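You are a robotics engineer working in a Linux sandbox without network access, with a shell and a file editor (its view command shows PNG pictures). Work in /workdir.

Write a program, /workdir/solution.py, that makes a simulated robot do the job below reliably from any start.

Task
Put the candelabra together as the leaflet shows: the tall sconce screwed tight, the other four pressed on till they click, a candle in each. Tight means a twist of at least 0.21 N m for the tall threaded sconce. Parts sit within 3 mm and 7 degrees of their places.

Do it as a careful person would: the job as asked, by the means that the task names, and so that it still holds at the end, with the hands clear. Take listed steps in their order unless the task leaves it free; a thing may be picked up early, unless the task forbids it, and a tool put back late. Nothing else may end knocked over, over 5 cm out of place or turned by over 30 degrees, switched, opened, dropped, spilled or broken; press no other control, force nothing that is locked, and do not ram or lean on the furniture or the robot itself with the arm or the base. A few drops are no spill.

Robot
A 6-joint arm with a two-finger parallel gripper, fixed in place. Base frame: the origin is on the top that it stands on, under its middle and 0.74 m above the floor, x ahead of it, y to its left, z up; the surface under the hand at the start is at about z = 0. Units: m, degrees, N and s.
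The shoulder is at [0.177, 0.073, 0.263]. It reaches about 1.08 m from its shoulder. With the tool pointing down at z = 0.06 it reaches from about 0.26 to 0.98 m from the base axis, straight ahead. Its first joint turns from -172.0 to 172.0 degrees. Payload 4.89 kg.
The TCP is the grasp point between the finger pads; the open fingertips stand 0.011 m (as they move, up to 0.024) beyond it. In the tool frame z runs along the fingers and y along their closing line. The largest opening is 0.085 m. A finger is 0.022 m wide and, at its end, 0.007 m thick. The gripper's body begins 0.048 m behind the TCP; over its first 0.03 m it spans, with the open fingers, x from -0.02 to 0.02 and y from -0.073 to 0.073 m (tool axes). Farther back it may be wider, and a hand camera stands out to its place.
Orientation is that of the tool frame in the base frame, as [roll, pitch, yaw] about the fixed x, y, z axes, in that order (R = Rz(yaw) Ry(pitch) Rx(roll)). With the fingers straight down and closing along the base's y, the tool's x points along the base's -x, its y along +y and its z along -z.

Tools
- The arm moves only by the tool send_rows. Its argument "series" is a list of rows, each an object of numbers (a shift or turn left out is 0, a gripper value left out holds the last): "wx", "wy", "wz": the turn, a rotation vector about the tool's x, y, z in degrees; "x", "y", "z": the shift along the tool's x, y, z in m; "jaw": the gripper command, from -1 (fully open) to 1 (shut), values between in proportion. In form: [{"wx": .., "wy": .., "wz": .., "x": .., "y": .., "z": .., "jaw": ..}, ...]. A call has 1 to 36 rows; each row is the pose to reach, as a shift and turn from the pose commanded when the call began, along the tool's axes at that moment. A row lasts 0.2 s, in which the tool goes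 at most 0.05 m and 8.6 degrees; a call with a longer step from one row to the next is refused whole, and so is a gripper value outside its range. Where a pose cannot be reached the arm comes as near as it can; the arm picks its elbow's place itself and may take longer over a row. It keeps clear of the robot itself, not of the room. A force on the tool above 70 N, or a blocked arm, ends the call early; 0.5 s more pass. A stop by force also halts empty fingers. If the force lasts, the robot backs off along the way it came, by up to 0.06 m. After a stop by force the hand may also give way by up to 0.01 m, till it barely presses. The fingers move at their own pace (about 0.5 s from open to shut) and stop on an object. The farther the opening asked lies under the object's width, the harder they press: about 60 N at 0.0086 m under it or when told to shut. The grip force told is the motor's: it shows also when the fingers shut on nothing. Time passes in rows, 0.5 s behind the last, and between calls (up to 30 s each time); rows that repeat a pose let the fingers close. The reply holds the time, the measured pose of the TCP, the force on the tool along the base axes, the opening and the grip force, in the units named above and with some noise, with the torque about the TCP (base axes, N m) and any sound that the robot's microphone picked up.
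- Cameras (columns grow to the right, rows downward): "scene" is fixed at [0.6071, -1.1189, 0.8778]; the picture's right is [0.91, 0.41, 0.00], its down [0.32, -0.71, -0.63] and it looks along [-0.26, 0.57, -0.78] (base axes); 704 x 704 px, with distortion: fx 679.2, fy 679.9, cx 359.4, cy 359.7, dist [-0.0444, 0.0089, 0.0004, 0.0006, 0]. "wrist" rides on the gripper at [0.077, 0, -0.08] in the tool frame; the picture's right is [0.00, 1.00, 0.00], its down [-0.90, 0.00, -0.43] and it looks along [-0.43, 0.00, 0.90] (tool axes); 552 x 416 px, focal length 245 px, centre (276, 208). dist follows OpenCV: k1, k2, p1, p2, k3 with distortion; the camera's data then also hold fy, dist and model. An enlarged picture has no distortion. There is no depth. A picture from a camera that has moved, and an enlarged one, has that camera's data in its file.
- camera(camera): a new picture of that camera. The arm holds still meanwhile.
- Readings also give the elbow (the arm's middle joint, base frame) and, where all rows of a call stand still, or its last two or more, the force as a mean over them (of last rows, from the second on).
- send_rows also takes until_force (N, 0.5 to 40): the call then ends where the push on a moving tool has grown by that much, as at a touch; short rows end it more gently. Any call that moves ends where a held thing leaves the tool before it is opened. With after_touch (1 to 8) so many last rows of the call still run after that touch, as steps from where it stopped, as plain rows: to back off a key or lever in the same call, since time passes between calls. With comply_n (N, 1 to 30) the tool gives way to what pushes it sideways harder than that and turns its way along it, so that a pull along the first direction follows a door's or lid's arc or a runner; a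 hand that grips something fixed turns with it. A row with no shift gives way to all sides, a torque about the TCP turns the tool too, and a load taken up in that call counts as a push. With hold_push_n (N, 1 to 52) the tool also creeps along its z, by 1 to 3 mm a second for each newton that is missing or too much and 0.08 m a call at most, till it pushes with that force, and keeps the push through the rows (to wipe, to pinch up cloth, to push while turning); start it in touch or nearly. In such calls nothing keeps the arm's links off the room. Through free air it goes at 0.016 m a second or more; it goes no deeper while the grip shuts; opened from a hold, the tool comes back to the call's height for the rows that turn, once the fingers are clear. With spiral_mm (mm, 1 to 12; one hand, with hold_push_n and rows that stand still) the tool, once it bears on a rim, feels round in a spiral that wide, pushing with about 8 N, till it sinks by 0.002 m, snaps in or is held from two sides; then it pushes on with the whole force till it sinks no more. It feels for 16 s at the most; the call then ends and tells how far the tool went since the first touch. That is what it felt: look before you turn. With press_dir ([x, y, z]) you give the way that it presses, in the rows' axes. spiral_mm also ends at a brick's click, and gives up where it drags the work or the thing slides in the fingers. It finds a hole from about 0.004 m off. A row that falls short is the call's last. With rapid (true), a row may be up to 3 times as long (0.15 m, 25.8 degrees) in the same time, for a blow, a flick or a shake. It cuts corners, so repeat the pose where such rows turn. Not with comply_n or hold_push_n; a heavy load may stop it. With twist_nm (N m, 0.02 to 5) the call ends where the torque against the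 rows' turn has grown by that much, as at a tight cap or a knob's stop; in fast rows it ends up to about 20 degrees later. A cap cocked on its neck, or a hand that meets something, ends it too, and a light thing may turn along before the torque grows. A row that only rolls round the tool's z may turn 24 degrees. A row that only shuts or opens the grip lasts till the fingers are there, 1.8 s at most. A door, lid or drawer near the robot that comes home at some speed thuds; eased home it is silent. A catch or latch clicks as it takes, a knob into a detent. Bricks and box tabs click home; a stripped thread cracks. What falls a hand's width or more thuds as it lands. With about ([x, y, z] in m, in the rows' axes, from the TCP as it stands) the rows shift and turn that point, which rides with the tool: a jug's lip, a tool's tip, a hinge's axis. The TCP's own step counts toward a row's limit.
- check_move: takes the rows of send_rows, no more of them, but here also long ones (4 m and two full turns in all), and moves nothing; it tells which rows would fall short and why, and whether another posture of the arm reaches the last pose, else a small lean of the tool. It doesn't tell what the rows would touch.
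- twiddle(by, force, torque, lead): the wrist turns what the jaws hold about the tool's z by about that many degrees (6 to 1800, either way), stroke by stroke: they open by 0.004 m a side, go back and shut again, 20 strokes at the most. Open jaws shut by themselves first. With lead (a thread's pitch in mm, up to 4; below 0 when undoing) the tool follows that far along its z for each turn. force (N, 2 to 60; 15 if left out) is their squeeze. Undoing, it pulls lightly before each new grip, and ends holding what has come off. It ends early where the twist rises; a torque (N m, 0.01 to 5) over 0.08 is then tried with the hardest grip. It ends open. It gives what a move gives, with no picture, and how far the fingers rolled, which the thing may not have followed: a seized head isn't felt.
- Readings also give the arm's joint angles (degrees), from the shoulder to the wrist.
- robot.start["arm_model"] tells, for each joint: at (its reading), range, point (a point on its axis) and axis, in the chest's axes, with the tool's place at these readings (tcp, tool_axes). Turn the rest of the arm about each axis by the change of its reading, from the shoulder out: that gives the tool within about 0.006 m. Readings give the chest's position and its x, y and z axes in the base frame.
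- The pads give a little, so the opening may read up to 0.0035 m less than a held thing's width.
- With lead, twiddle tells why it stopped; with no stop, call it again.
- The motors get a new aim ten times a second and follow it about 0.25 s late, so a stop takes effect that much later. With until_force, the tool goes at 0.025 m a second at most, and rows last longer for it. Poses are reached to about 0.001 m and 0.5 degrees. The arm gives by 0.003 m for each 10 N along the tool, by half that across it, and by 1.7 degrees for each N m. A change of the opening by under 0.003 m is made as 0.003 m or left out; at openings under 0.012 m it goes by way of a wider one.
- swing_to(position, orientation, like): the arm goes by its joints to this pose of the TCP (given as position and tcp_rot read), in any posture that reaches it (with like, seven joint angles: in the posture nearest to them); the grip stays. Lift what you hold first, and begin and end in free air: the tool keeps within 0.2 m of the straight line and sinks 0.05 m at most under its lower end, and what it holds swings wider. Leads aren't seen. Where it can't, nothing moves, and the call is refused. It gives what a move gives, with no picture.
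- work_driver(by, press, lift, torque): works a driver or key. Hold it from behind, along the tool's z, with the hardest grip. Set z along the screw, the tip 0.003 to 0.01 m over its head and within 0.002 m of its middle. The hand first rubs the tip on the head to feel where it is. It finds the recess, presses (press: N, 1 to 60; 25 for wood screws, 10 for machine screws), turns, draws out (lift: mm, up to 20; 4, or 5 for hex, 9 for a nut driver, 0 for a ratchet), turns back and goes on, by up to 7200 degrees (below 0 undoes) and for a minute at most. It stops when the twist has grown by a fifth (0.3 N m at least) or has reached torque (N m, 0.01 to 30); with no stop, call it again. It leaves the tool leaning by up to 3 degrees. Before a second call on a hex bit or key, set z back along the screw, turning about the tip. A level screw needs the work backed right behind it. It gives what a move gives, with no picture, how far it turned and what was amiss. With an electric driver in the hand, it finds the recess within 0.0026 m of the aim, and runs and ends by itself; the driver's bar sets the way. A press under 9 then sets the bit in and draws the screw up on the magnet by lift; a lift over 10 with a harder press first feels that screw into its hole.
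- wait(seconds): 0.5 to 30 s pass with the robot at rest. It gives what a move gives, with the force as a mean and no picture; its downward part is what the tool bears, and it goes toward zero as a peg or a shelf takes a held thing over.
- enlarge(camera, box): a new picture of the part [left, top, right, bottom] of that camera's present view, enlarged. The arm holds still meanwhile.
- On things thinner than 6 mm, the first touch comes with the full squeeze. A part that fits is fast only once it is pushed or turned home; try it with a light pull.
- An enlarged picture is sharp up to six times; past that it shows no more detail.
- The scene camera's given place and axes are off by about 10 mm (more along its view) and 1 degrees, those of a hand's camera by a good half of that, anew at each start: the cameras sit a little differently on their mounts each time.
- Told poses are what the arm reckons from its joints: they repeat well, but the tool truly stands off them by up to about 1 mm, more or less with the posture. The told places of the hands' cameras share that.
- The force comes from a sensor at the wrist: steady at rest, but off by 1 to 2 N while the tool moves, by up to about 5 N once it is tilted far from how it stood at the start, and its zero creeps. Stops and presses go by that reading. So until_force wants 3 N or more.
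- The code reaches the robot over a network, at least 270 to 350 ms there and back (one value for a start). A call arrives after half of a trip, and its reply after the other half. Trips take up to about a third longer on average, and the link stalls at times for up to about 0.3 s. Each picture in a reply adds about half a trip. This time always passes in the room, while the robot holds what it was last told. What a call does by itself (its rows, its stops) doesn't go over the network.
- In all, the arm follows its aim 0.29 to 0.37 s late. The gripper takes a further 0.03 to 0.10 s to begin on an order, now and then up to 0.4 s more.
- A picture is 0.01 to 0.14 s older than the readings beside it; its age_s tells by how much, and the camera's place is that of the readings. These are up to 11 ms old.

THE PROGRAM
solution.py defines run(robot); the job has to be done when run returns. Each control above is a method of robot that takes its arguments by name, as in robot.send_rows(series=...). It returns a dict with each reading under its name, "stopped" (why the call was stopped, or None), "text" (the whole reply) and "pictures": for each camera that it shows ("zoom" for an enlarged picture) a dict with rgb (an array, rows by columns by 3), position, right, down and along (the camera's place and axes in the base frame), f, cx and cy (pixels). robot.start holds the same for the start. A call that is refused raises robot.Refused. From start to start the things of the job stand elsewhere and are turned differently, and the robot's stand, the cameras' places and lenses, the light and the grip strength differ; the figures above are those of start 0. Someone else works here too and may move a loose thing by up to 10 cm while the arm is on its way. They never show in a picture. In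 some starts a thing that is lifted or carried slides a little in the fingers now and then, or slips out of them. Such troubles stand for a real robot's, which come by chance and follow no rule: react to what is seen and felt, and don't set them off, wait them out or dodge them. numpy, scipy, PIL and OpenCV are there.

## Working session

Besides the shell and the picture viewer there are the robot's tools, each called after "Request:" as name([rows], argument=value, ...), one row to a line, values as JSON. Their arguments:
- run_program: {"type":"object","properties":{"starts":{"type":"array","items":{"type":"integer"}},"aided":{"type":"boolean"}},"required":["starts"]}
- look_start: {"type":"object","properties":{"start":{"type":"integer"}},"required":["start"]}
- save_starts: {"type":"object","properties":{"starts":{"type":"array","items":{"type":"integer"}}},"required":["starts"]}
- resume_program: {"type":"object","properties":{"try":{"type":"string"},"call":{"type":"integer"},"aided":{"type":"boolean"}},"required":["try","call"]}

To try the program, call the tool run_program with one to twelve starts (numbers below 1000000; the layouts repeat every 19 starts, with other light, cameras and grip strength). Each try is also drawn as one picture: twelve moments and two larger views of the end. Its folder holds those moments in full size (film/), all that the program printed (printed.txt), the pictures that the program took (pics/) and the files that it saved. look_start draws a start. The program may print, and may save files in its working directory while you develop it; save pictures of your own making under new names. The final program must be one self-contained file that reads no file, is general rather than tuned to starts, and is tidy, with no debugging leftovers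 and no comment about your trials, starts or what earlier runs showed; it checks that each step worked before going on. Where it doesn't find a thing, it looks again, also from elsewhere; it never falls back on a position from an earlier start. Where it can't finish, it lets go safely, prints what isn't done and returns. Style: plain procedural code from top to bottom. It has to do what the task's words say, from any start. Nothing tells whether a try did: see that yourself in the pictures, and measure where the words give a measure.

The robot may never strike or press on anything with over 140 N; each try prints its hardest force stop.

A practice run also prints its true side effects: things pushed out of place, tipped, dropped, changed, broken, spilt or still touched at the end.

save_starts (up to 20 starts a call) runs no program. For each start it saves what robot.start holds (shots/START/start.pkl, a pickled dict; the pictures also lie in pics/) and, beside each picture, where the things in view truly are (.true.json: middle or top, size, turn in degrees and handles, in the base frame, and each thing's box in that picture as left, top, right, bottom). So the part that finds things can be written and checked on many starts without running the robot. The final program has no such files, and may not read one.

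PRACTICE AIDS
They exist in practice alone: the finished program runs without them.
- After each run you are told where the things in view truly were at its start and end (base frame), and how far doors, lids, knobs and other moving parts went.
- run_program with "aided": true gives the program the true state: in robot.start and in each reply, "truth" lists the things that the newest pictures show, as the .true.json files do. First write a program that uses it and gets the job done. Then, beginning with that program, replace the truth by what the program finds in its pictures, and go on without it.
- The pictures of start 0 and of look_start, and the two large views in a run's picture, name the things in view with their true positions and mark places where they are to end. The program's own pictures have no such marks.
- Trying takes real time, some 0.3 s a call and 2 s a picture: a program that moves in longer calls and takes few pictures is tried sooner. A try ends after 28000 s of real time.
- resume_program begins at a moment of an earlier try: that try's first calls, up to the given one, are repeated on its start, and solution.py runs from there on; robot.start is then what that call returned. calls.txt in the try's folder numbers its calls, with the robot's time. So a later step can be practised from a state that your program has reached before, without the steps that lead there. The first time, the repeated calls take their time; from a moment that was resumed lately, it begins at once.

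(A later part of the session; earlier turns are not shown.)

Request:
run_program(starts=[57,58,59,60,61,63,64,65,66,67,68,69], aided=true)

```text
start 57: the program ran to its end; ended at 1471 s after 591 calls; force stops 0; side effects: none; picture: runs/042_start57/film.png
truly, at the start (base frame, m): iron candelabra foot middle [0.365, -0.601, 0.069], turned 89.0 degrees; long cross arm middle [0.186, -0.827, 0.018], turned 105.0 degrees; short red candle middle [0.38, -0.335, 0.068], turned 90.0 degrees; short red candle middle [0.38, -0.275, 0.068], turned 90.0 degrees; short cross arm middle [0.22, -0.315, 0.018], turned 90.0 degrees; short red candle middle [0.38, -0.215, 0.068], turned 90.0 degrees; short red candle middle [0.315, -0.305, 0.068], turned 90.0 degrees; oak spacer bead middle [0.3, -0.75, 0.025], turned 90.0 degrees; short red candle middle [0.315, -0.245, 0.068], turned 90.0 degrees; drip sconce middle [0.305, -0.835, 0.026], turned 90.0 degrees; drip sconce middle [0.412, -0.857, 0.026], turned 12.0 degrees; drip sconce middle [0.38, -0.795, 0.026], turned 90.0 degrees; drip sconce middle [0.53, -0.757, 0.017], turned 161.0 degrees; tall threaded sconce middle [0.482, -0.486, 0.015], turned 151.0 degrees; candelabra leaflet middle [0.02, -0.634, 0.133], turned 91.0 degrees; blue felt board middle [0.295, -0.55, 0.018], turned 90.0 degrees
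truly, at the end (base frame, m): iron candelabra foot middle [0.32, -0.56, 0.069], turned 60.0 degrees; long cross arm middle [0.32, -0.559, 0.073], turned 150.0 degrees; short red candle middle [0.32, -0.56, 0.193], turned 68.0 degrees; short red candle middle [0.415, -0.614, 0.142], turned 76.0 degrees; short cross arm middle [0.32, -0.56, 0.115], turned 60.0 degrees; short red candle middle [0.283, -0.626, 0.184], turned 61.0 degrees; short red candle middle [0.225, -0.505, 0.142], turned -169.0 degrees; oak spacer bead middle [0.32, -0.559, 0.091], turned 104.0 degrees; short red candle middle [0.358, -0.494, 0.184], turned 90.0 degrees; drip sconce middle [0.358, -0.494, 0.134], turned 103.0 degrees; drip sconce middle [0.225, -0.505, 0.092], turned 48.0 degrees; drip sconce middle [0.283, -0.626, 0.134], turned 79.0 degrees; drip sconce middle [0.416, -0.614, 0.092], turned 160.0 degrees; tall threaded sconce middle [0.32, -0.56, 0.138], turned 8.0 degrees; blue felt board middle [0.295, -0.55, 0.018], turned 90.0 degrees; candelabra leaflet middle [0.02, -0.634, 0.133], turned 91.0 degrees
Trying again: the candle slipped out of the fingers.
Trying again: the candle slipped out of the fingers.
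Trying again: the candle slipped out of the fingers.
The candelabra is put together.
time 1470 calls 591 cpu 112 None

start 58: the program ran to its end; ended at 1972 s after 761 calls; force stops 0; side effects: none; picture: runs/042_start58/film.png
truly, at the start (base frame, m): iron candelabra foot middle [0.433, -0.553, 0.068], turned 102.0 degrees; long cross arm middle [0.196, -0.853, 0.018], turned -108.0 degrees; short red candle middle [0.38, -0.335, 0.068], turned 90.0 degrees; short red candle middle [0.38, -0.275, 0.068], turned 90.0 degrees; short cross arm middle [0.2, -0.303, 0.018], turned -4.0 degrees; short red candle middle [0.38, -0.215, 0.068], turned 90.0 degrees; short red candle middle [0.315, -0.305, 0.068], turned 90.0 degrees; oak spacer bead middle [0.3, -0.75, 0.025], turned 90.0 degrees; short red candle middle [0.315, -0.245, 0.068], turned 90.0 degrees; drip sconce middle [0.309, -0.893, 0.026], turned 24.0 degrees; drip sconce middle [0.531, -0.773, 0.017], turned -59.0 degrees; drip sconce middle [0.443, -0.781, 0.017], turned 7.0 degrees; drip sconce middle [0.373, -0.743, 0.026], turned 124.0 degrees; tall threaded sconce middle [0.283, -0.657, 0.024], turned 109.0 degrees; blue felt board middle [0.295, -0.55, 0.018], turned 90.0 degrees
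truly, at the end (base frame, m): iron candelabra foot middle [0.516, -0.514, 0.06], turned 101.0 degrees; long cross arm middle [0.517, -0.514, 0.064], turned -79.0 degrees; short red candle middle [0.534, -0.627, 0.14], turned 116.0 degrees; short red candle middle [0.277, -0.697, 0.02], turned 44.0 degrees; short cross arm middle [0.516, -0.514, 0.106], turned 11.0 degrees; short red candle middle [0.533, -0.302, 0.011], turned -35.0 degrees; short red candle middle [0.259, -0.541, 0.064], turned 135.0 degrees; oak spacer bead middle [0.516, -0.513, 0.082], turned 141.0 degrees; short red candle middle [0.315, -0.245, 0.068], turned 90.0 degrees; drip sconce middle [0.538, -0.622, 0.083], turned 67.0 degrees; drip sconce middle [0.591, -0.499, 0.125], turned -29.0 degrees; drip sconce middle [0.496, -0.406, 0.083], turned 42.0 degrees; drip sconce middle [0.442, -0.528, 0.125], turned 162.0 degrees; tall threaded sconce middle [0.516, -0.514, 0.129], turned 60.0 degrees
Trying again: the candle slipped out of the fingers.
Trying again: the candle slipped out of the fingers.
Trying again: the candle slipped out of the fingers.
Trying again: the candle does not sit right.
Trying again: the drip sconce is not where it was.
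Trying again: the drip sconce is not where it was.
Trying again: the drip sconce is not where it was.
Trying again: the candle does not go onto its seat.
Giving up: too many mishaps.
Not fitted: candle, candle, candle, candle, candle.
time 1972 calls 761 cpu 149 None

start 59: the program ran to its end; ended at 1480 s after 560 calls; force stops 0; side effects: none; picture: runs/042_start59/film.png
truly, at the start (base frame, m): iron candelabra foot middle [0.615, 0.163, 0.069], turned 45.0 degrees; long cross arm middle [0.36, 0.089, 0.018], turned -131.0 degrees; short red candle middle [0.81, 0.273, 0.068], turned 45.0 degrees; short red candle middle [0.852, 0.315, 0.068], turned 45.0 degrees; short cross arm middle [0.71, 0.4, 0.018], turned 45.0 degrees; short red candle middle [0.894, 0.357, 0.068], turned 45.0 degrees; short red candle middle [0.785, 0.34, 0.068], turned 45.0 degrees; oak spacer bead middle [0.515, 0.081, 0.025], turned -66.0 degrees; short red candle middle [0.827, 0.382, 0.068], turned 45.0 degrees; drip sconce middle [0.437, 0.006, 0.026], turned 41.0 degrees; drip sconce middle [0.45, -0.132, 0.026], turned 150.0 degrees; drip sconce middle [0.533, -0.085, 0.017], turned 130.0 degrees; drip sconce middle [0.541, 0.004, 0.026], turned 45.0 degrees; tall threaded sconce middle [0.813, 0.094, 0.015], turned 135.0 degrees; blue felt board middle [0.597, 0.181, 0.018], turned 45.0 degrees
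truly, at the end (base frame, m): iron candelabra foot middle [0.64, 0.18, 0.069], turned 90.0 degrees; long cross arm middle [0.639, 0.181, 0.073], turned 180.0 degrees; short red candle middle [0.53, 0.181, 0.142], turned 44.0 degrees; short red candle middle [0.75, 0.18, 0.142], turned 30.0 degrees; short cross arm middle [0.64, 0.18, 0.115], turned 89.0 degrees; short red candle middle [0.639, 0.104, 0.184], turned 15.0 degrees; short red candle middle [0.641, 0.256, 0.184], turned -177.0 degrees; oak spacer bead middle [0.641, 0.18, 0.091], turned -69.0 degrees; short red candle middle [0.64, 0.18, 0.193], turned 35.0 degrees; drip sconce middle [0.639, 0.104, 0.134], turned 62.0 degrees; drip sconce middle [0.529, 0.182, 0.092], turned -166.0 degrees; drip sconce middle [0.749, 0.18, 0.092], turned 151.0 degrees; drip sconce middle [0.641, 0.256, 0.134], turned 73.0 degrees; tall threaded sconce middle [0.64, 0.18, 0.138], turned 152.0 degrees; blue felt board middle [0.598, 0.181, 0.018], turned 45.0 degrees; candelabra leaflet middle [0.428, 0.381, 0.133], turned 46.0 degrees
Trying again: the fingers did not close on the bead as they should.
Trying again: the candle slipped out of the fingers.
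Trying again: the candle slipped out of the fingers.
Trying again: the candle slipped out of the fingers.
The candelabra is put together.
time 1480 calls 560 cpu 76 None

start 60: the program ran to its end; ended at 1541 s after 573 calls; force stops 0; side effects: none; picture: runs/042_start60/film.png
truly, at the start (base frame, m): iron candelabra foot middle [0.422, -0.492, 0.065], turned -15.0 degrees; long cross arm middle [0.151, -0.809, 0.018], turned 91.0 degrees; short red candle middle [0.325, -0.349, 0.068], turned 90.0 degrees; short red candle middle [0.325, -0.289, 0.068], turned 90.0 degrees; short cross arm middle [0.165, -0.329, 0.018], turned 90.0 degrees; short red candle middle [0.325, -0.229, 0.068], turned 90.0 degrees; short red candle middle [0.26, -0.319, 0.068], turned 90.0 degrees; oak spacer bead middle [0.269, -0.579, 0.025], turned -109.0 degrees; short red candle middle [0.26, -0.259, 0.068], turned 90.0 degrees; drip sconce middle [0.252, -0.849, 0.026], turned 90.0 degrees; drip sconce middle [0.327, -0.889, 0.026], turned 90.0 degrees; drip sconce middle [0.461, -0.776, 0.017], turned 149.0 degrees; drip sconce middle [0.336, -0.687, 0.026], turned 14.0 degrees; tall threaded sconce middle [0.424, -0.372, 0.015], turned 168.0 degrees; blue felt board middle [0.241, -0.564, 0.018], turned 90.0 degrees
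truly, at the end (base frame, m): iron candelabra foot middle [0.46, -0.541, 0.06], turned -30.0 degrees; long cross arm middle [0.46, -0.541, 0.064], turned 150.0 degrees; short red candle middle [0.364, -0.486, 0.133], turned 100.0 degrees; short red candle middle [0.555, -0.595, 0.133], turned 90.0 degrees; short cross arm middle [0.46, -0.541, 0.106], turned 60.0 degrees; short red candle middle [0.46, -0.541, 0.184], turned 86.0 degrees; short red candle middle [0.498, -0.475, 0.175], turned 113.0 degrees; oak spacer bead middle [0.46, -0.54, 0.082], turned -90.0 degrees; short red candle middle [0.422, -0.607, 0.175], turned 90.0 degrees; drip sconce middle [0.555, -0.595, 0.083], turned 116.0 degrees; drip sconce middle [0.364, -0.486, 0.083], turned 46.0 degrees; drip sconce middle [0.498, -0.475, 0.125], turned 155.0 degrees; drip sconce middle [0.422, -0.607, 0.125], turned 16.0 degrees; tall threaded sconce middle [0.46, -0.541, 0.129], turned 89.0 degrees; blue felt board middle [0.241, -0.564, 0.018], turned 90.0 degrees
Trying again: the candle slipped out of the fingers.
Trying again: the candle slipped out of the fingers.
Trying again: the candle slipped out of the fingers.
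Trying again: the candle is not where it was.
The candelabra is put together.
time 1541 calls 573 cpu 82 None

start 61: the program ran to its end; ended at 2459 s after 939 calls; force stops 0; side effects: ca candle long a on the floor; picture: runs/042_start61/film.png
truly, at the start (base frame, m): iron candelabra foot middle [0.306, -0.462, 0.069], turned -99.0 degrees; long cross arm middle [0.215, -0.72, 0.018], turned 90.0 degrees; short red candle middle [0.38, -0.285, 0.068], turned 90.0 degrees; short red candle middle [0.38, -0.225, 0.068], turned 90.0 degrees; short cross arm middle [0.22, -0.265, 0.018], turned 90.0 degrees; short red candle middle [0.38, -0.165, 0.068], turned 90.0 degrees; short red candle middle [0.315, -0.255, 0.068], turned 90.0 degrees; oak spacer bead middle [0.502, -0.715, 0.016], turned 154.0 degrees; short red candle middle [0.315, -0.195, 0.068], turned 90.0 degrees; drip sconce middle [0.301, -0.816, 0.026], turned 99.0 degrees; drip sconce middle [0.401, -0.826, 0.026], turned -140.0 degrees; drip sconce middle [0.38, -0.745, 0.026], turned 90.0 degrees; drip sconce middle [0.363, -0.595, 0.026], turned -59.0 degrees; tall threaded sconce middle [0.474, -0.379, 0.015], turned 8.0 degrees; blue felt board middle [0.295, -0.5, 0.018], turned 90.0 degrees; candelabra leaflet middle [0.017, -0.494, 0.133], turned 88.0 degrees
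truly, at the end (base frame, m): iron candelabra foot middle [0.306, -0.462, 0.069], turned -99.0 degrees; long cross arm middle [0.306, -0.463, 0.073], turned 171.0 degrees; short red candle middle [0.919, -0.369, -0.729], turned -10.0 degrees; short red candle middle [0.197, -0.445, 0.142], turned 51.0 degrees; short cross arm middle [0.306, -0.462, 0.115], turned 81.0 degrees; short red candle middle [0.295, -0.537, 0.184], turned 67.0 degrees; short red candle middle [0.317, -0.387, 0.184], turned 88.0 degrees; oak spacer bead middle [0.306, -0.463, 0.091], turned 149.0 degrees; short red candle middle [0.414, -0.479, 0.142], turned 78.0 degrees; drip sconce middle [0.414, -0.48, 0.092], turned 112.0 degrees; drip sconce middle [0.197, -0.446, 0.092], turned -147.0 degrees; drip sconce middle [0.294, -0.537, 0.134], turned 81.0 degrees; drip sconce middle [0.318, -0.387, 0.133], turned -68.0 degrees; tall threaded sconce middle [0.306, -0.462, 0.138], turned 21.0 degrees
Trying again: the candle slipped out of the fingers.
Trying again: the candle slipped out of the fingers.
Trying again: the candle slipped out of the fingers.
Trying again: no candle was found.
Trying again: no candle was found.
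Trying again: no candle was found.
Trying again: no candle was found.
Trying again: no candle was found.
Trying again: no candle was found.
Trying again: no candle was found.
Trying again: no candle was found.
Giving up: too many mishaps.
Not fitted: candle.
time 2458 calls 939 cpu 265 None

start 63: the program ran to its end; ended at 2348 s after 792 calls; force stops 0; side effects: none; picture: runs/042_start63/film.png
truly, at the start (base frame, m): iron candelabra foot middle [0.376, -0.522, 0.069], turned -71.0 degrees; long cross arm middle [0.215, -0.77, 0.018], turned 90.0 degrees; short red candle middle [0.38, -0.335, 0.068], turned 90.0 degrees; short red candle middle [0.38, -0.275, 0.068], turned 90.0 degrees; short cross arm middle [0.22, -0.315, 0.018], turned 90.0 degrees; short red candle middle [0.38, -0.215, 0.068], turned 90.0 degrees; short red candle middle [0.315, -0.305, 0.068], turned 90.0 degrees; oak spacer bead middle [0.3, -0.75, 0.025], turned 90.0 degrees; short red candle middle [0.315, -0.245, 0.068], turned 90.0 degrees; drip sconce middle [0.32, -0.88, 0.026], turned -129.0 degrees; drip sconce middle [0.488, -0.883, 0.017], turned 38.0 degrees; drip sconce middle [0.38, -0.795, 0.026], turned 90.0 degrees; drip sconce middle [0.431, -0.667, 0.017], turned 151.0 degrees; tall threaded sconce middle [0.231, -0.182, 0.024], turned 83.0 degrees; blue felt board middle [0.295, -0.55, 0.018], turned 90.0 degrees
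truly, at the end (base frame, m): iron candelabra foot middle [0.499, -0.501, 0.06], turned -75.0 degrees; long cross arm middle [0.5, -0.501, 0.064], turned 15.0 degrees; short red candle middle [0.436, -0.45, 0.016], turned 148.0 degrees; short red candle middle [0.52, -0.574, 0.175], turned 157.0 degrees; short cross arm middle [0.5, -0.501, 0.106], turned 105.0 degrees; short red candle middle [0.606, -0.472, 0.133], turned 90.0 degrees; short red candle middle [0.393, -0.53, 0.133], turned 98.0 degrees; oak spacer bead middle [0.5, -0.501, 0.082], turned 112.0 degrees; short red candle middle [0.48, -0.428, 0.175], turned 104.0 degrees; drip sconce middle [0.393, -0.53, 0.083], turned -149.0 degrees; drip sconce middle [0.606, -0.473, 0.083], turned 159.0 degrees; drip sconce middle [0.48, -0.428, 0.125], turned 114.0 degrees; drip sconce middle [0.52, -0.574, 0.125], turned 153.0 degrees; tall threaded sconce middle [0.499, -0.501, 0.129], turned 130.0 degrees; blue felt board middle [0.295, -0.55, 0.018], turned 90.0 degrees
Trying again: the candle slipped out of the fingers.
Trying again: the candle slipped out of the fingers.
Trying again: the candle slipped out of the fingers.
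Trying again: the fingers met something on the way to the candle.
Trying again: the candle cannot be gripped where it lies.
Trying again: the candle cannot be gripped where it lies.
Trying again: the candle cannot be gripped where it lies.
Trying again: the candle cannot be gripped where it lies.
Trying again: the candle cannot be gripped where it lies.
Trying again: the candle cannot be gripped where it lies.
Trying again: the candle cannot be gripped where it lies.
Trying again: the candle cannot be gripped where it lies.
Giving up: too many mishaps.
Not fitted: candle.
time 2347 calls 792 cpu 754 None

start 64: the program ran to its end; ended at 1454 s after 560 calls; force stops 0; side effects: none; picture: runs/042_start64/film.png
truly, at the start (base frame, m): iron candelabra foot middle [0.412, -0.564, 0.069], turned -160.0 degrees; long cross arm middle [0.2, -0.842, 0.018], turned 93.0 degrees; short red candle middle [0.379, -0.352, 0.068], turned 90.0 degrees; short red candle middle [0.379, -0.292, 0.068], turned 90.0 degrees; short cross arm middle [0.219, -0.349, 0.018], turned 87.0 degrees; short red candle middle [0.378, -0.232, 0.068], turned 90.0 degrees; short red candle middle [0.314, -0.323, 0.068], turned 90.0 degrees; oak spacer bead middle [0.32, -0.709, 0.025], turned -144.0 degrees; short red candle middle [0.313, -0.263, 0.068], turned 90.0 degrees; drip sconce middle [0.308, -0.853, 0.026], turned 90.0 degrees; drip sconce middle [0.384, -0.892, 0.026], turned 90.0 degrees; drip sconce middle [0.414, -0.807, 0.026], turned -96.0 degrees; drip sconce middle [0.412, -0.71, 0.026], turned 10.0 degrees; tall threaded sconce middle [0.282, -0.512, 0.024], turned 135.0 degrees
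truly, at the end (base frame, m): iron candelabra foot middle [0.519, -0.541, 0.06], turned -165.0 degrees; long cross arm middle [0.52, -0.541, 0.064], turned -166.0 degrees; short red candle middle [0.414, -0.569, 0.133], turned 90.0 degrees; short red candle middle [0.519, -0.541, 0.184], turned 87.0 degrees; short cross arm middle [0.519, -0.541, 0.106], turned 105.0 degrees; short red candle middle [0.5, -0.468, 0.175], turned -85.0 degrees; short red candle middle [0.626, -0.514, 0.133], turned 104.0 degrees; oak spacer bead middle [0.519, -0.542, 0.082], turned -120.0 degrees; short red candle middle [0.539, -0.614, 0.175], turned 90.0 degrees; drip sconce middle [0.626, -0.514, 0.083], turned 117.0 degrees; drip sconce middle [0.413, -0.569, 0.083], turned 48.0 degrees; drip sconce middle [0.5, -0.468, 0.125], turned -87.0 degrees; drip sconce middle [0.539, -0.615, 0.125], turned 18.0 degrees; tall threaded sconce middle [0.519, -0.541, 0.129], turned -138.0 degrees
Trying again: the fingers did not close on the bead as they should.
Trying again: the candle slipped out of the fingers.
Trying again: the candle slipped out of the fingers.
Trying again: the candle slipped out of the fingers.
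The candelabra is put together.
time 1454 calls 560 cpu 77 None

start 65: the program ran to its end; ended at 2403 s after 943 calls; force stops 0; side effects: ca candle top on the floor; picture: runs/042_start65/film.png
truly, at the start (base frame, m): iron candelabra foot middle [0.313, -0.535, 0.069], turned 7.0 degrees; long cross arm middle [0.191, -0.782, 0.018], turned -102.0 degrees; short red candle middle [0.38, -0.335, 0.068], turned 90.0 degrees; short red candle middle [0.38, -0.275, 0.068], turned 90.0 degrees; short cross arm middle [0.22, -0.315, 0.018], turned 90.0 degrees; short red candle middle [0.38, -0.215, 0.068], turned 90.0 degrees; short red candle middle [0.315, -0.305, 0.068], turned 90.0 degrees; oak spacer bead middle [0.312, -0.693, 0.025], turned -58.0 degrees; short red candle middle [0.315, -0.245, 0.068], turned 90.0 degrees; drip sconce middle [0.31, -0.872, 0.026], turned 114.0 degrees; drip sconce middle [0.311, -0.794, 0.026], turned -142.0 degrees; drip sconce middle [0.562, -0.805, 0.017], turned -48.0 degrees; drip sconce middle [0.389, -0.678, 0.026], turned 90.0 degrees; tall threaded sconce middle [0.411, -0.378, 0.024], turned 172.0 degrees
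truly, at the end (base frame, m): iron candelabra foot middle [0.313, -0.535, 0.069], turned 7.0 degrees; long cross arm middle [0.313, -0.535, 0.073], turned -173.0 degrees; short red candle middle [0.422, -0.522, 0.142], turned 76.0 degrees; short red candle middle [0.204, -0.549, 0.142], turned 68.0 degrees; short cross arm middle [0.313, -0.535, 0.115], turned 97.0 degrees; short red candle middle [0.304, -0.46, 0.184], turned 67.0 degrees; short red candle middle [0.322, -0.611, 0.184], turned 77.0 degrees; oak spacer bead middle [0.313, -0.535, 0.091], turned -49.0 degrees; short red candle middle [0.754, 0.066, -0.729], turned 53.0 degrees; drip sconce middle [0.204, -0.549, 0.092], turned 112.0 degrees; drip sconce middle [0.304, -0.46, 0.134], turned -131.0 degrees; drip sconce middle [0.422, -0.522, 0.092], turned 34.0 degrees; drip sconce middle [0.322, -0.611, 0.133], turned 83.0 degrees; tall threaded sconce middle [0.313, -0.535, 0.138], turned 69.0 degrees
Trying again: the fingers did not close on the long arm as they should.
Trying again: the candle slipped out of the fingers.
Trying again: the candle slipped out of the fingers.
Trying again: the candle slipped out of the fingers.
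Trying again: no candle was found.
Trying again: no candle was found.
Trying again: no candle was found.
Trying again: no candle was found.
Trying again: no candle was found.
Trying again: no candle was found.
Trying again: no candle was found.
Trying again: no candle was found.
Giving up: too many mishaps.
Not fitted: candle.
time 2403 calls 943 cpu 248 None

start 66: the program ran to its end; ended at 1989 s after 754 calls; force stops 0; side effects: none; picture: runs/042_start66/film.png
truly, at the start (base frame, m): iron candelabra foot middle [0.393, -0.571, 0.069], turned -115.0 degrees; long cross arm middle [0.215, -0.77, 0.018], turned 90.0 degrees; short red candle middle [0.38, -0.335, 0.068], turned 90.0 degrees; short red candle middle [0.38, -0.275, 0.068], turned 90.0 degrees; short cross arm middle [0.22, -0.315, 0.018], turned 90.0 degrees; short red candle middle [0.38, -0.215, 0.068], turned 90.0 degrees; short red candle middle [0.315, -0.305, 0.068], turned 90.0 degrees; oak spacer bead middle [0.327, -0.729, 0.025], turned 11.0 degrees; short red candle middle [0.315, -0.245, 0.068], turned 90.0 degrees; drip sconce middle [0.305, -0.835, 0.026], turned 90.0 degrees; drip sconce middle [0.435, -0.865, 0.017], turned 141.0 degrees; drip sconce middle [0.38, -0.795, 0.026], turned 90.0 degrees; drip sconce middle [0.451, -0.748, 0.017], turned 119.0 degrees; tall threaded sconce middle [0.237, -0.182, 0.024], turned 42.0 degrees; blue felt board middle [0.295, -0.55, 0.018], turned 90.0 degrees; candelabra leaflet middle [0.013, -0.56, 0.133], turned 90.0 degrees
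truly, at the end (base frame, m): iron candelabra foot middle [0.5, -0.499, 0.06], turned -105.0 degrees; long cross arm middle [0.5, -0.499, 0.064], turned 75.0 degrees; short red candle middle [0.529, -0.393, 0.133], turned 104.0 degrees; short red candle middle [0.662, -0.791, 0.011], turned -38.0 degrees; short cross arm middle [0.5, -0.5, 0.106], turned 164.0 degrees; short red candle middle [0.427, -0.479, 0.175], turned 74.0 degrees; short red candle middle [0.573, -0.52, 0.175], turned 93.0 degrees; oak spacer bead middle [0.5, -0.5, 0.082], turned 31.0 degrees; short red candle middle [0.471, -0.605, 0.133], turned 85.0 degrees; drip sconce middle [0.529, -0.393, 0.083], turned 119.0 degrees; drip sconce middle [0.471, -0.605, 0.083], turned 150.0 degrees; drip sconce middle [0.427, -0.479, 0.125], turned 103.0 degrees; drip sconce middle [0.573, -0.52, 0.125], turned 136.0 degrees; tall threaded sconce middle [0.5, -0.499, 0.129], turned -69.0 degrees
Trying again: the candle slipped out of the fingers.
Trying again: the candle slipped out of the fingers.
Trying again: the candle slipped out of the fingers.
Trying again: the candle cannot be gripped where it lies.
Trying again: the candle cannot be gripped where it lies.
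Trying again: the candle cannot be gripped where it lies.
Trying again: the candle cannot be gripped where it lies.
Trying again: the candle cannot be gripped where it lies.
Trying again: the candle cannot be gripped where it lies.
Trying again: the candle cannot be gripped where it lies.
Trying again: the candle cannot be gripped where it lies.
Giving up: too many mishaps.
Not fitted: candle.
time 1988 calls 754 cpu 182 None

start 67: the program ran to its end; ended at 1346 s after 521 calls; force stops 0; side effects: none; picture: runs/042_start67/film.png
truly, at the start (base frame, m): iron candelabra foot middle [0.336, -0.53, 0.069], turned 108.0 degrees; long cross arm middle [0.215, -0.77, 0.018], turned 90.0 degrees; short red candle middle [0.38, -0.335, 0.068], turned 90.0 degrees; short red candle middle [0.38, -0.275, 0.068], turned 90.0 degrees; short cross arm middle [0.22, -0.315, 0.018], turned 90.0 degrees; short red candle middle [0.38, -0.215, 0.068], turned 90.0 degrees; short red candle middle [0.315, -0.305, 0.068], turned 90.0 degrees; oak spacer bead middle [0.317, -0.695, 0.025], turned -161.0 degrees; short red candle middle [0.315, -0.245, 0.068], turned 90.0 degrees; drip sconce middle [0.308, -0.812, 0.026], turned 9.0 degrees; drip sconce middle [0.502, -0.898, 0.017], turned -120.0 degrees; drip sconce middle [0.433, -0.826, 0.017], turned 177.0 degrees; drip sconce middle [0.414, -0.708, 0.026], turned 67.0 degrees; tall threaded sconce middle [0.372, -0.391, 0.024], turned -121.0 degrees; blue felt board middle [0.295, -0.55, 0.018], turned 90.0 degrees
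truly, at the end (base frame, m): iron candelabra foot middle [0.336, -0.53, 0.069], turned 108.0 degrees; long cross arm middle [0.337, -0.53, 0.073], turned 17.0 degrees; short red candle middle [0.336, -0.53, 0.193], turned 71.0 degrees; short red candle middle [0.441, -0.498, 0.142], turned 92.0 degrees; short cross arm middle [0.336, -0.53, 0.115], turned 107.0 degrees; short red candle middle [0.314, -0.458, 0.184], turned 62.0 degrees; short red candle middle [0.359, -0.603, 0.184], turned 78.0 degrees; oak spacer bead middle [0.336, -0.531, 0.091], turned -153.0 degrees; short red candle middle [0.232, -0.563, 0.142], turned 63.0 degrees; drip sconce middle [0.314, -0.457, 0.134], turned 21.0 degrees; drip sconce middle [0.441, -0.497, 0.092], turned -19.0 degrees; drip sconce middle [0.232, -0.563, 0.092], turned 160.0 degrees; drip sconce middle [0.359, -0.603, 0.133], turned 60.0 degrees; tall threaded sconce middle [0.336, -0.53, 0.138], turned -155.0 degrees; blue felt board middle [0.295, -0.55, 0.018], turned 90.0 degrees
Trying again: the candle slipped out of the fingers.
Trying again: the candle slipped out of the fingers.
Trying again: the candle slipped out of the fingers.
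The candelabra is put together.
time 1346 calls 521 cpu 70 None

start 68: the program ran to its end; ended at 1264 s after 500 calls; force stops 0; side effects: ca candle long a is still touched; picture: runs/042_start68/film.png
truly, at the start (base frame, m): iron candelabra foot middle [0.301, -0.537, 0.069], turned 0.0 degrees; long cross arm middle [0.104, -0.851, 0.018], turned -113.0 degrees; short red candle middle [0.28, -0.335, 0.068], turned 90.0 degrees; short red candle middle [0.28, -0.275, 0.068], turned 90.0 degrees; short cross arm middle [0.12, -0.315, 0.018], turned 90.0 degrees; short red candle middle [0.28, -0.215, 0.068], turned 90.0 degrees; short red candle middle [0.215, -0.305, 0.068], turned 90.0 degrees; oak spacer bead middle [0.2, -0.75, 0.025], turned 90.0 degrees; short red candle middle [0.215, -0.245, 0.068], turned 90.0 degrees; drip sconce middle [0.205, -0.835, 0.026], turned 90.0 degrees; drip sconce middle [0.301, -0.868, 0.026], turned 126.0 degrees; drip sconce middle [0.345, -0.78, 0.017], turned 129.0 degrees; drip sconce middle [0.196, -0.691, 0.026], turned 89.0 degrees; tall threaded sconce middle [0.18, -0.635, 0.024], turned -41.0 degrees; candelabra leaflet middle [-0.081, -0.49, 0.133], turned 92.0 degrees
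truly, at the end (base frame, m): iron candelabra foot middle [0.4, -0.539, 0.06], turned 1.0 degrees; long cross arm middle [0.4, -0.539, 0.064], turned -179.0 degrees; short red candle middle [0.46, -0.28, 0.055], turned 159.0 degrees; short red candle middle [0.28, -0.275, 0.068], turned 90.0 degrees; short cross arm middle [0.4, -0.539, 0.106], turned 91.0 degrees; short red candle middle [0.28, -0.215, 0.068], turned 90.0 degrees; short red candle middle [0.215, -0.305, 0.068], turned 90.0 degrees; oak spacer bead middle [0.401, -0.539, 0.082], turned 106.0 degrees; short red candle middle [0.215, -0.245, 0.068], turned 90.0 degrees; drip sconce middle [0.29, -0.541, 0.083], turned 94.0 degrees; drip sconce middle [0.51, -0.536, 0.083], turned 150.0 degrees; drip sconce middle [0.399, -0.463, 0.125], turned 144.0 degrees; drip sconce middle [0.402, -0.615, 0.125], turned 107.0 degrees; tall threaded sconce middle [0.4, -0.539, 0.129], turned -144.0 degrees; blue felt board middle [0.195, -0.55, 0.018], turned 90.0 degrees
Trying again: the candle slipped out of the fingers.
Trying again: the candle slipped out of the fingers.
Trying again: the candle does not go onto its seat.
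Trying again: something is in the way of the candle.
Trying again: something is in the way of the candle.
Trying again: something is in the way of the candle.
Trying again: something is in the way of the candle.
Trying again: something is in the way of the candle.
Giving up: too many mishaps.
The hand may not be clear: something is in the way of the candle.
Not fitted: candle, candle, candle, candle, candle.
time 1264 calls 500 cpu 69 None

start 69: the program ran to its end; ended at 1461 s after 595 calls; force stops 0; side effects: none; picture: runs/042_start69/film.png
truly, at the start (base frame, m): iron candelabra foot middle [0.32, -0.55, 0.069], turned 90.0 degrees; long cross arm middle [0.177, -0.805, 0.018], turned 89.0 degrees; short red candle middle [0.38, -0.335, 0.068], turned 90.0 degrees; short red candle middle [0.38, -0.275, 0.068], turned 90.0 degrees; short cross arm middle [0.166, -0.279, 0.017], turned -7.0 degrees; short red candle middle [0.38, -0.215, 0.068], turned 90.0 degrees; short red candle middle [0.315, -0.305, 0.068], turned 90.0 degrees; oak spacer bead middle [0.33, -0.746, 0.025], turned -155.0 degrees; short red candle middle [0.315, -0.245, 0.068], turned 90.0 degrees; drip sconce middle [0.329, -0.871, 0.026], turned 88.0 degrees; drip sconce middle [0.496, -0.891, 0.017], turned -78.0 degrees; drip sconce middle [0.412, -0.784, 0.026], turned 61.0 degrees; drip sconce middle [0.4, -0.667, 0.026], turned 7.0 degrees; tall threaded sconce middle [0.353, -0.408, 0.024], turned 96.0 degrees; candelabra leaflet middle [0.025, -0.581, 0.133], turned 90.0 degrees; blue felt board middle [0.295, -0.55, 0.018], turned 90.0 degrees
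truly, at the end (base frame, m): iron candelabra foot middle [0.32, -0.55, 0.069], turned 90.0 degrees; long cross arm middle [0.32, -0.55, 0.073], turned 0.0 degrees; short red candle middle [0.32, -0.55, 0.193], turned 80.0 degrees; short red candle middle [0.43, -0.549, 0.142], turned 75.0 degrees; short cross arm middle [0.32, -0.55, 0.115], turned 90.0 degrees; short red candle middle [0.32, -0.626, 0.184], turned 60.0 degrees; short red candle middle [0.21, -0.551, 0.142], turned 53.0 degrees; oak spacer bead middle [0.32, -0.55, 0.091], turned -147.0 degrees; short red candle middle [0.32, -0.474, 0.184], turned 75.0 degrees; drip sconce middle [0.43, -0.55, 0.092], turned 100.0 degrees; drip sconce middle [0.21, -0.55, 0.092], turned 39.0 degrees; drip sconce middle [0.32, -0.474, 0.134], turned 61.0 degrees; drip sconce middle [0.32, -0.626, 0.134], turned 12.0 degrees; tall threaded sconce middle [0.32, -0.55, 0.138], turned 106.0 degrees; blue felt board middle [0.295, -0.55, 0.018], turned 90.0 degrees; candelabra leaflet middle [0.025, -0.581, 0.133], turned 90.0 degrees
Trying again: the fingers did not close on the long arm as they should.
Trying again: the candle slipped out of the fingers.
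Trying again: the candle slipped out of the fingers.
Trying again: the candle slipped out of the fingers.
The candelabra is put together.
time 1461 calls 595 cpu 86 None
```

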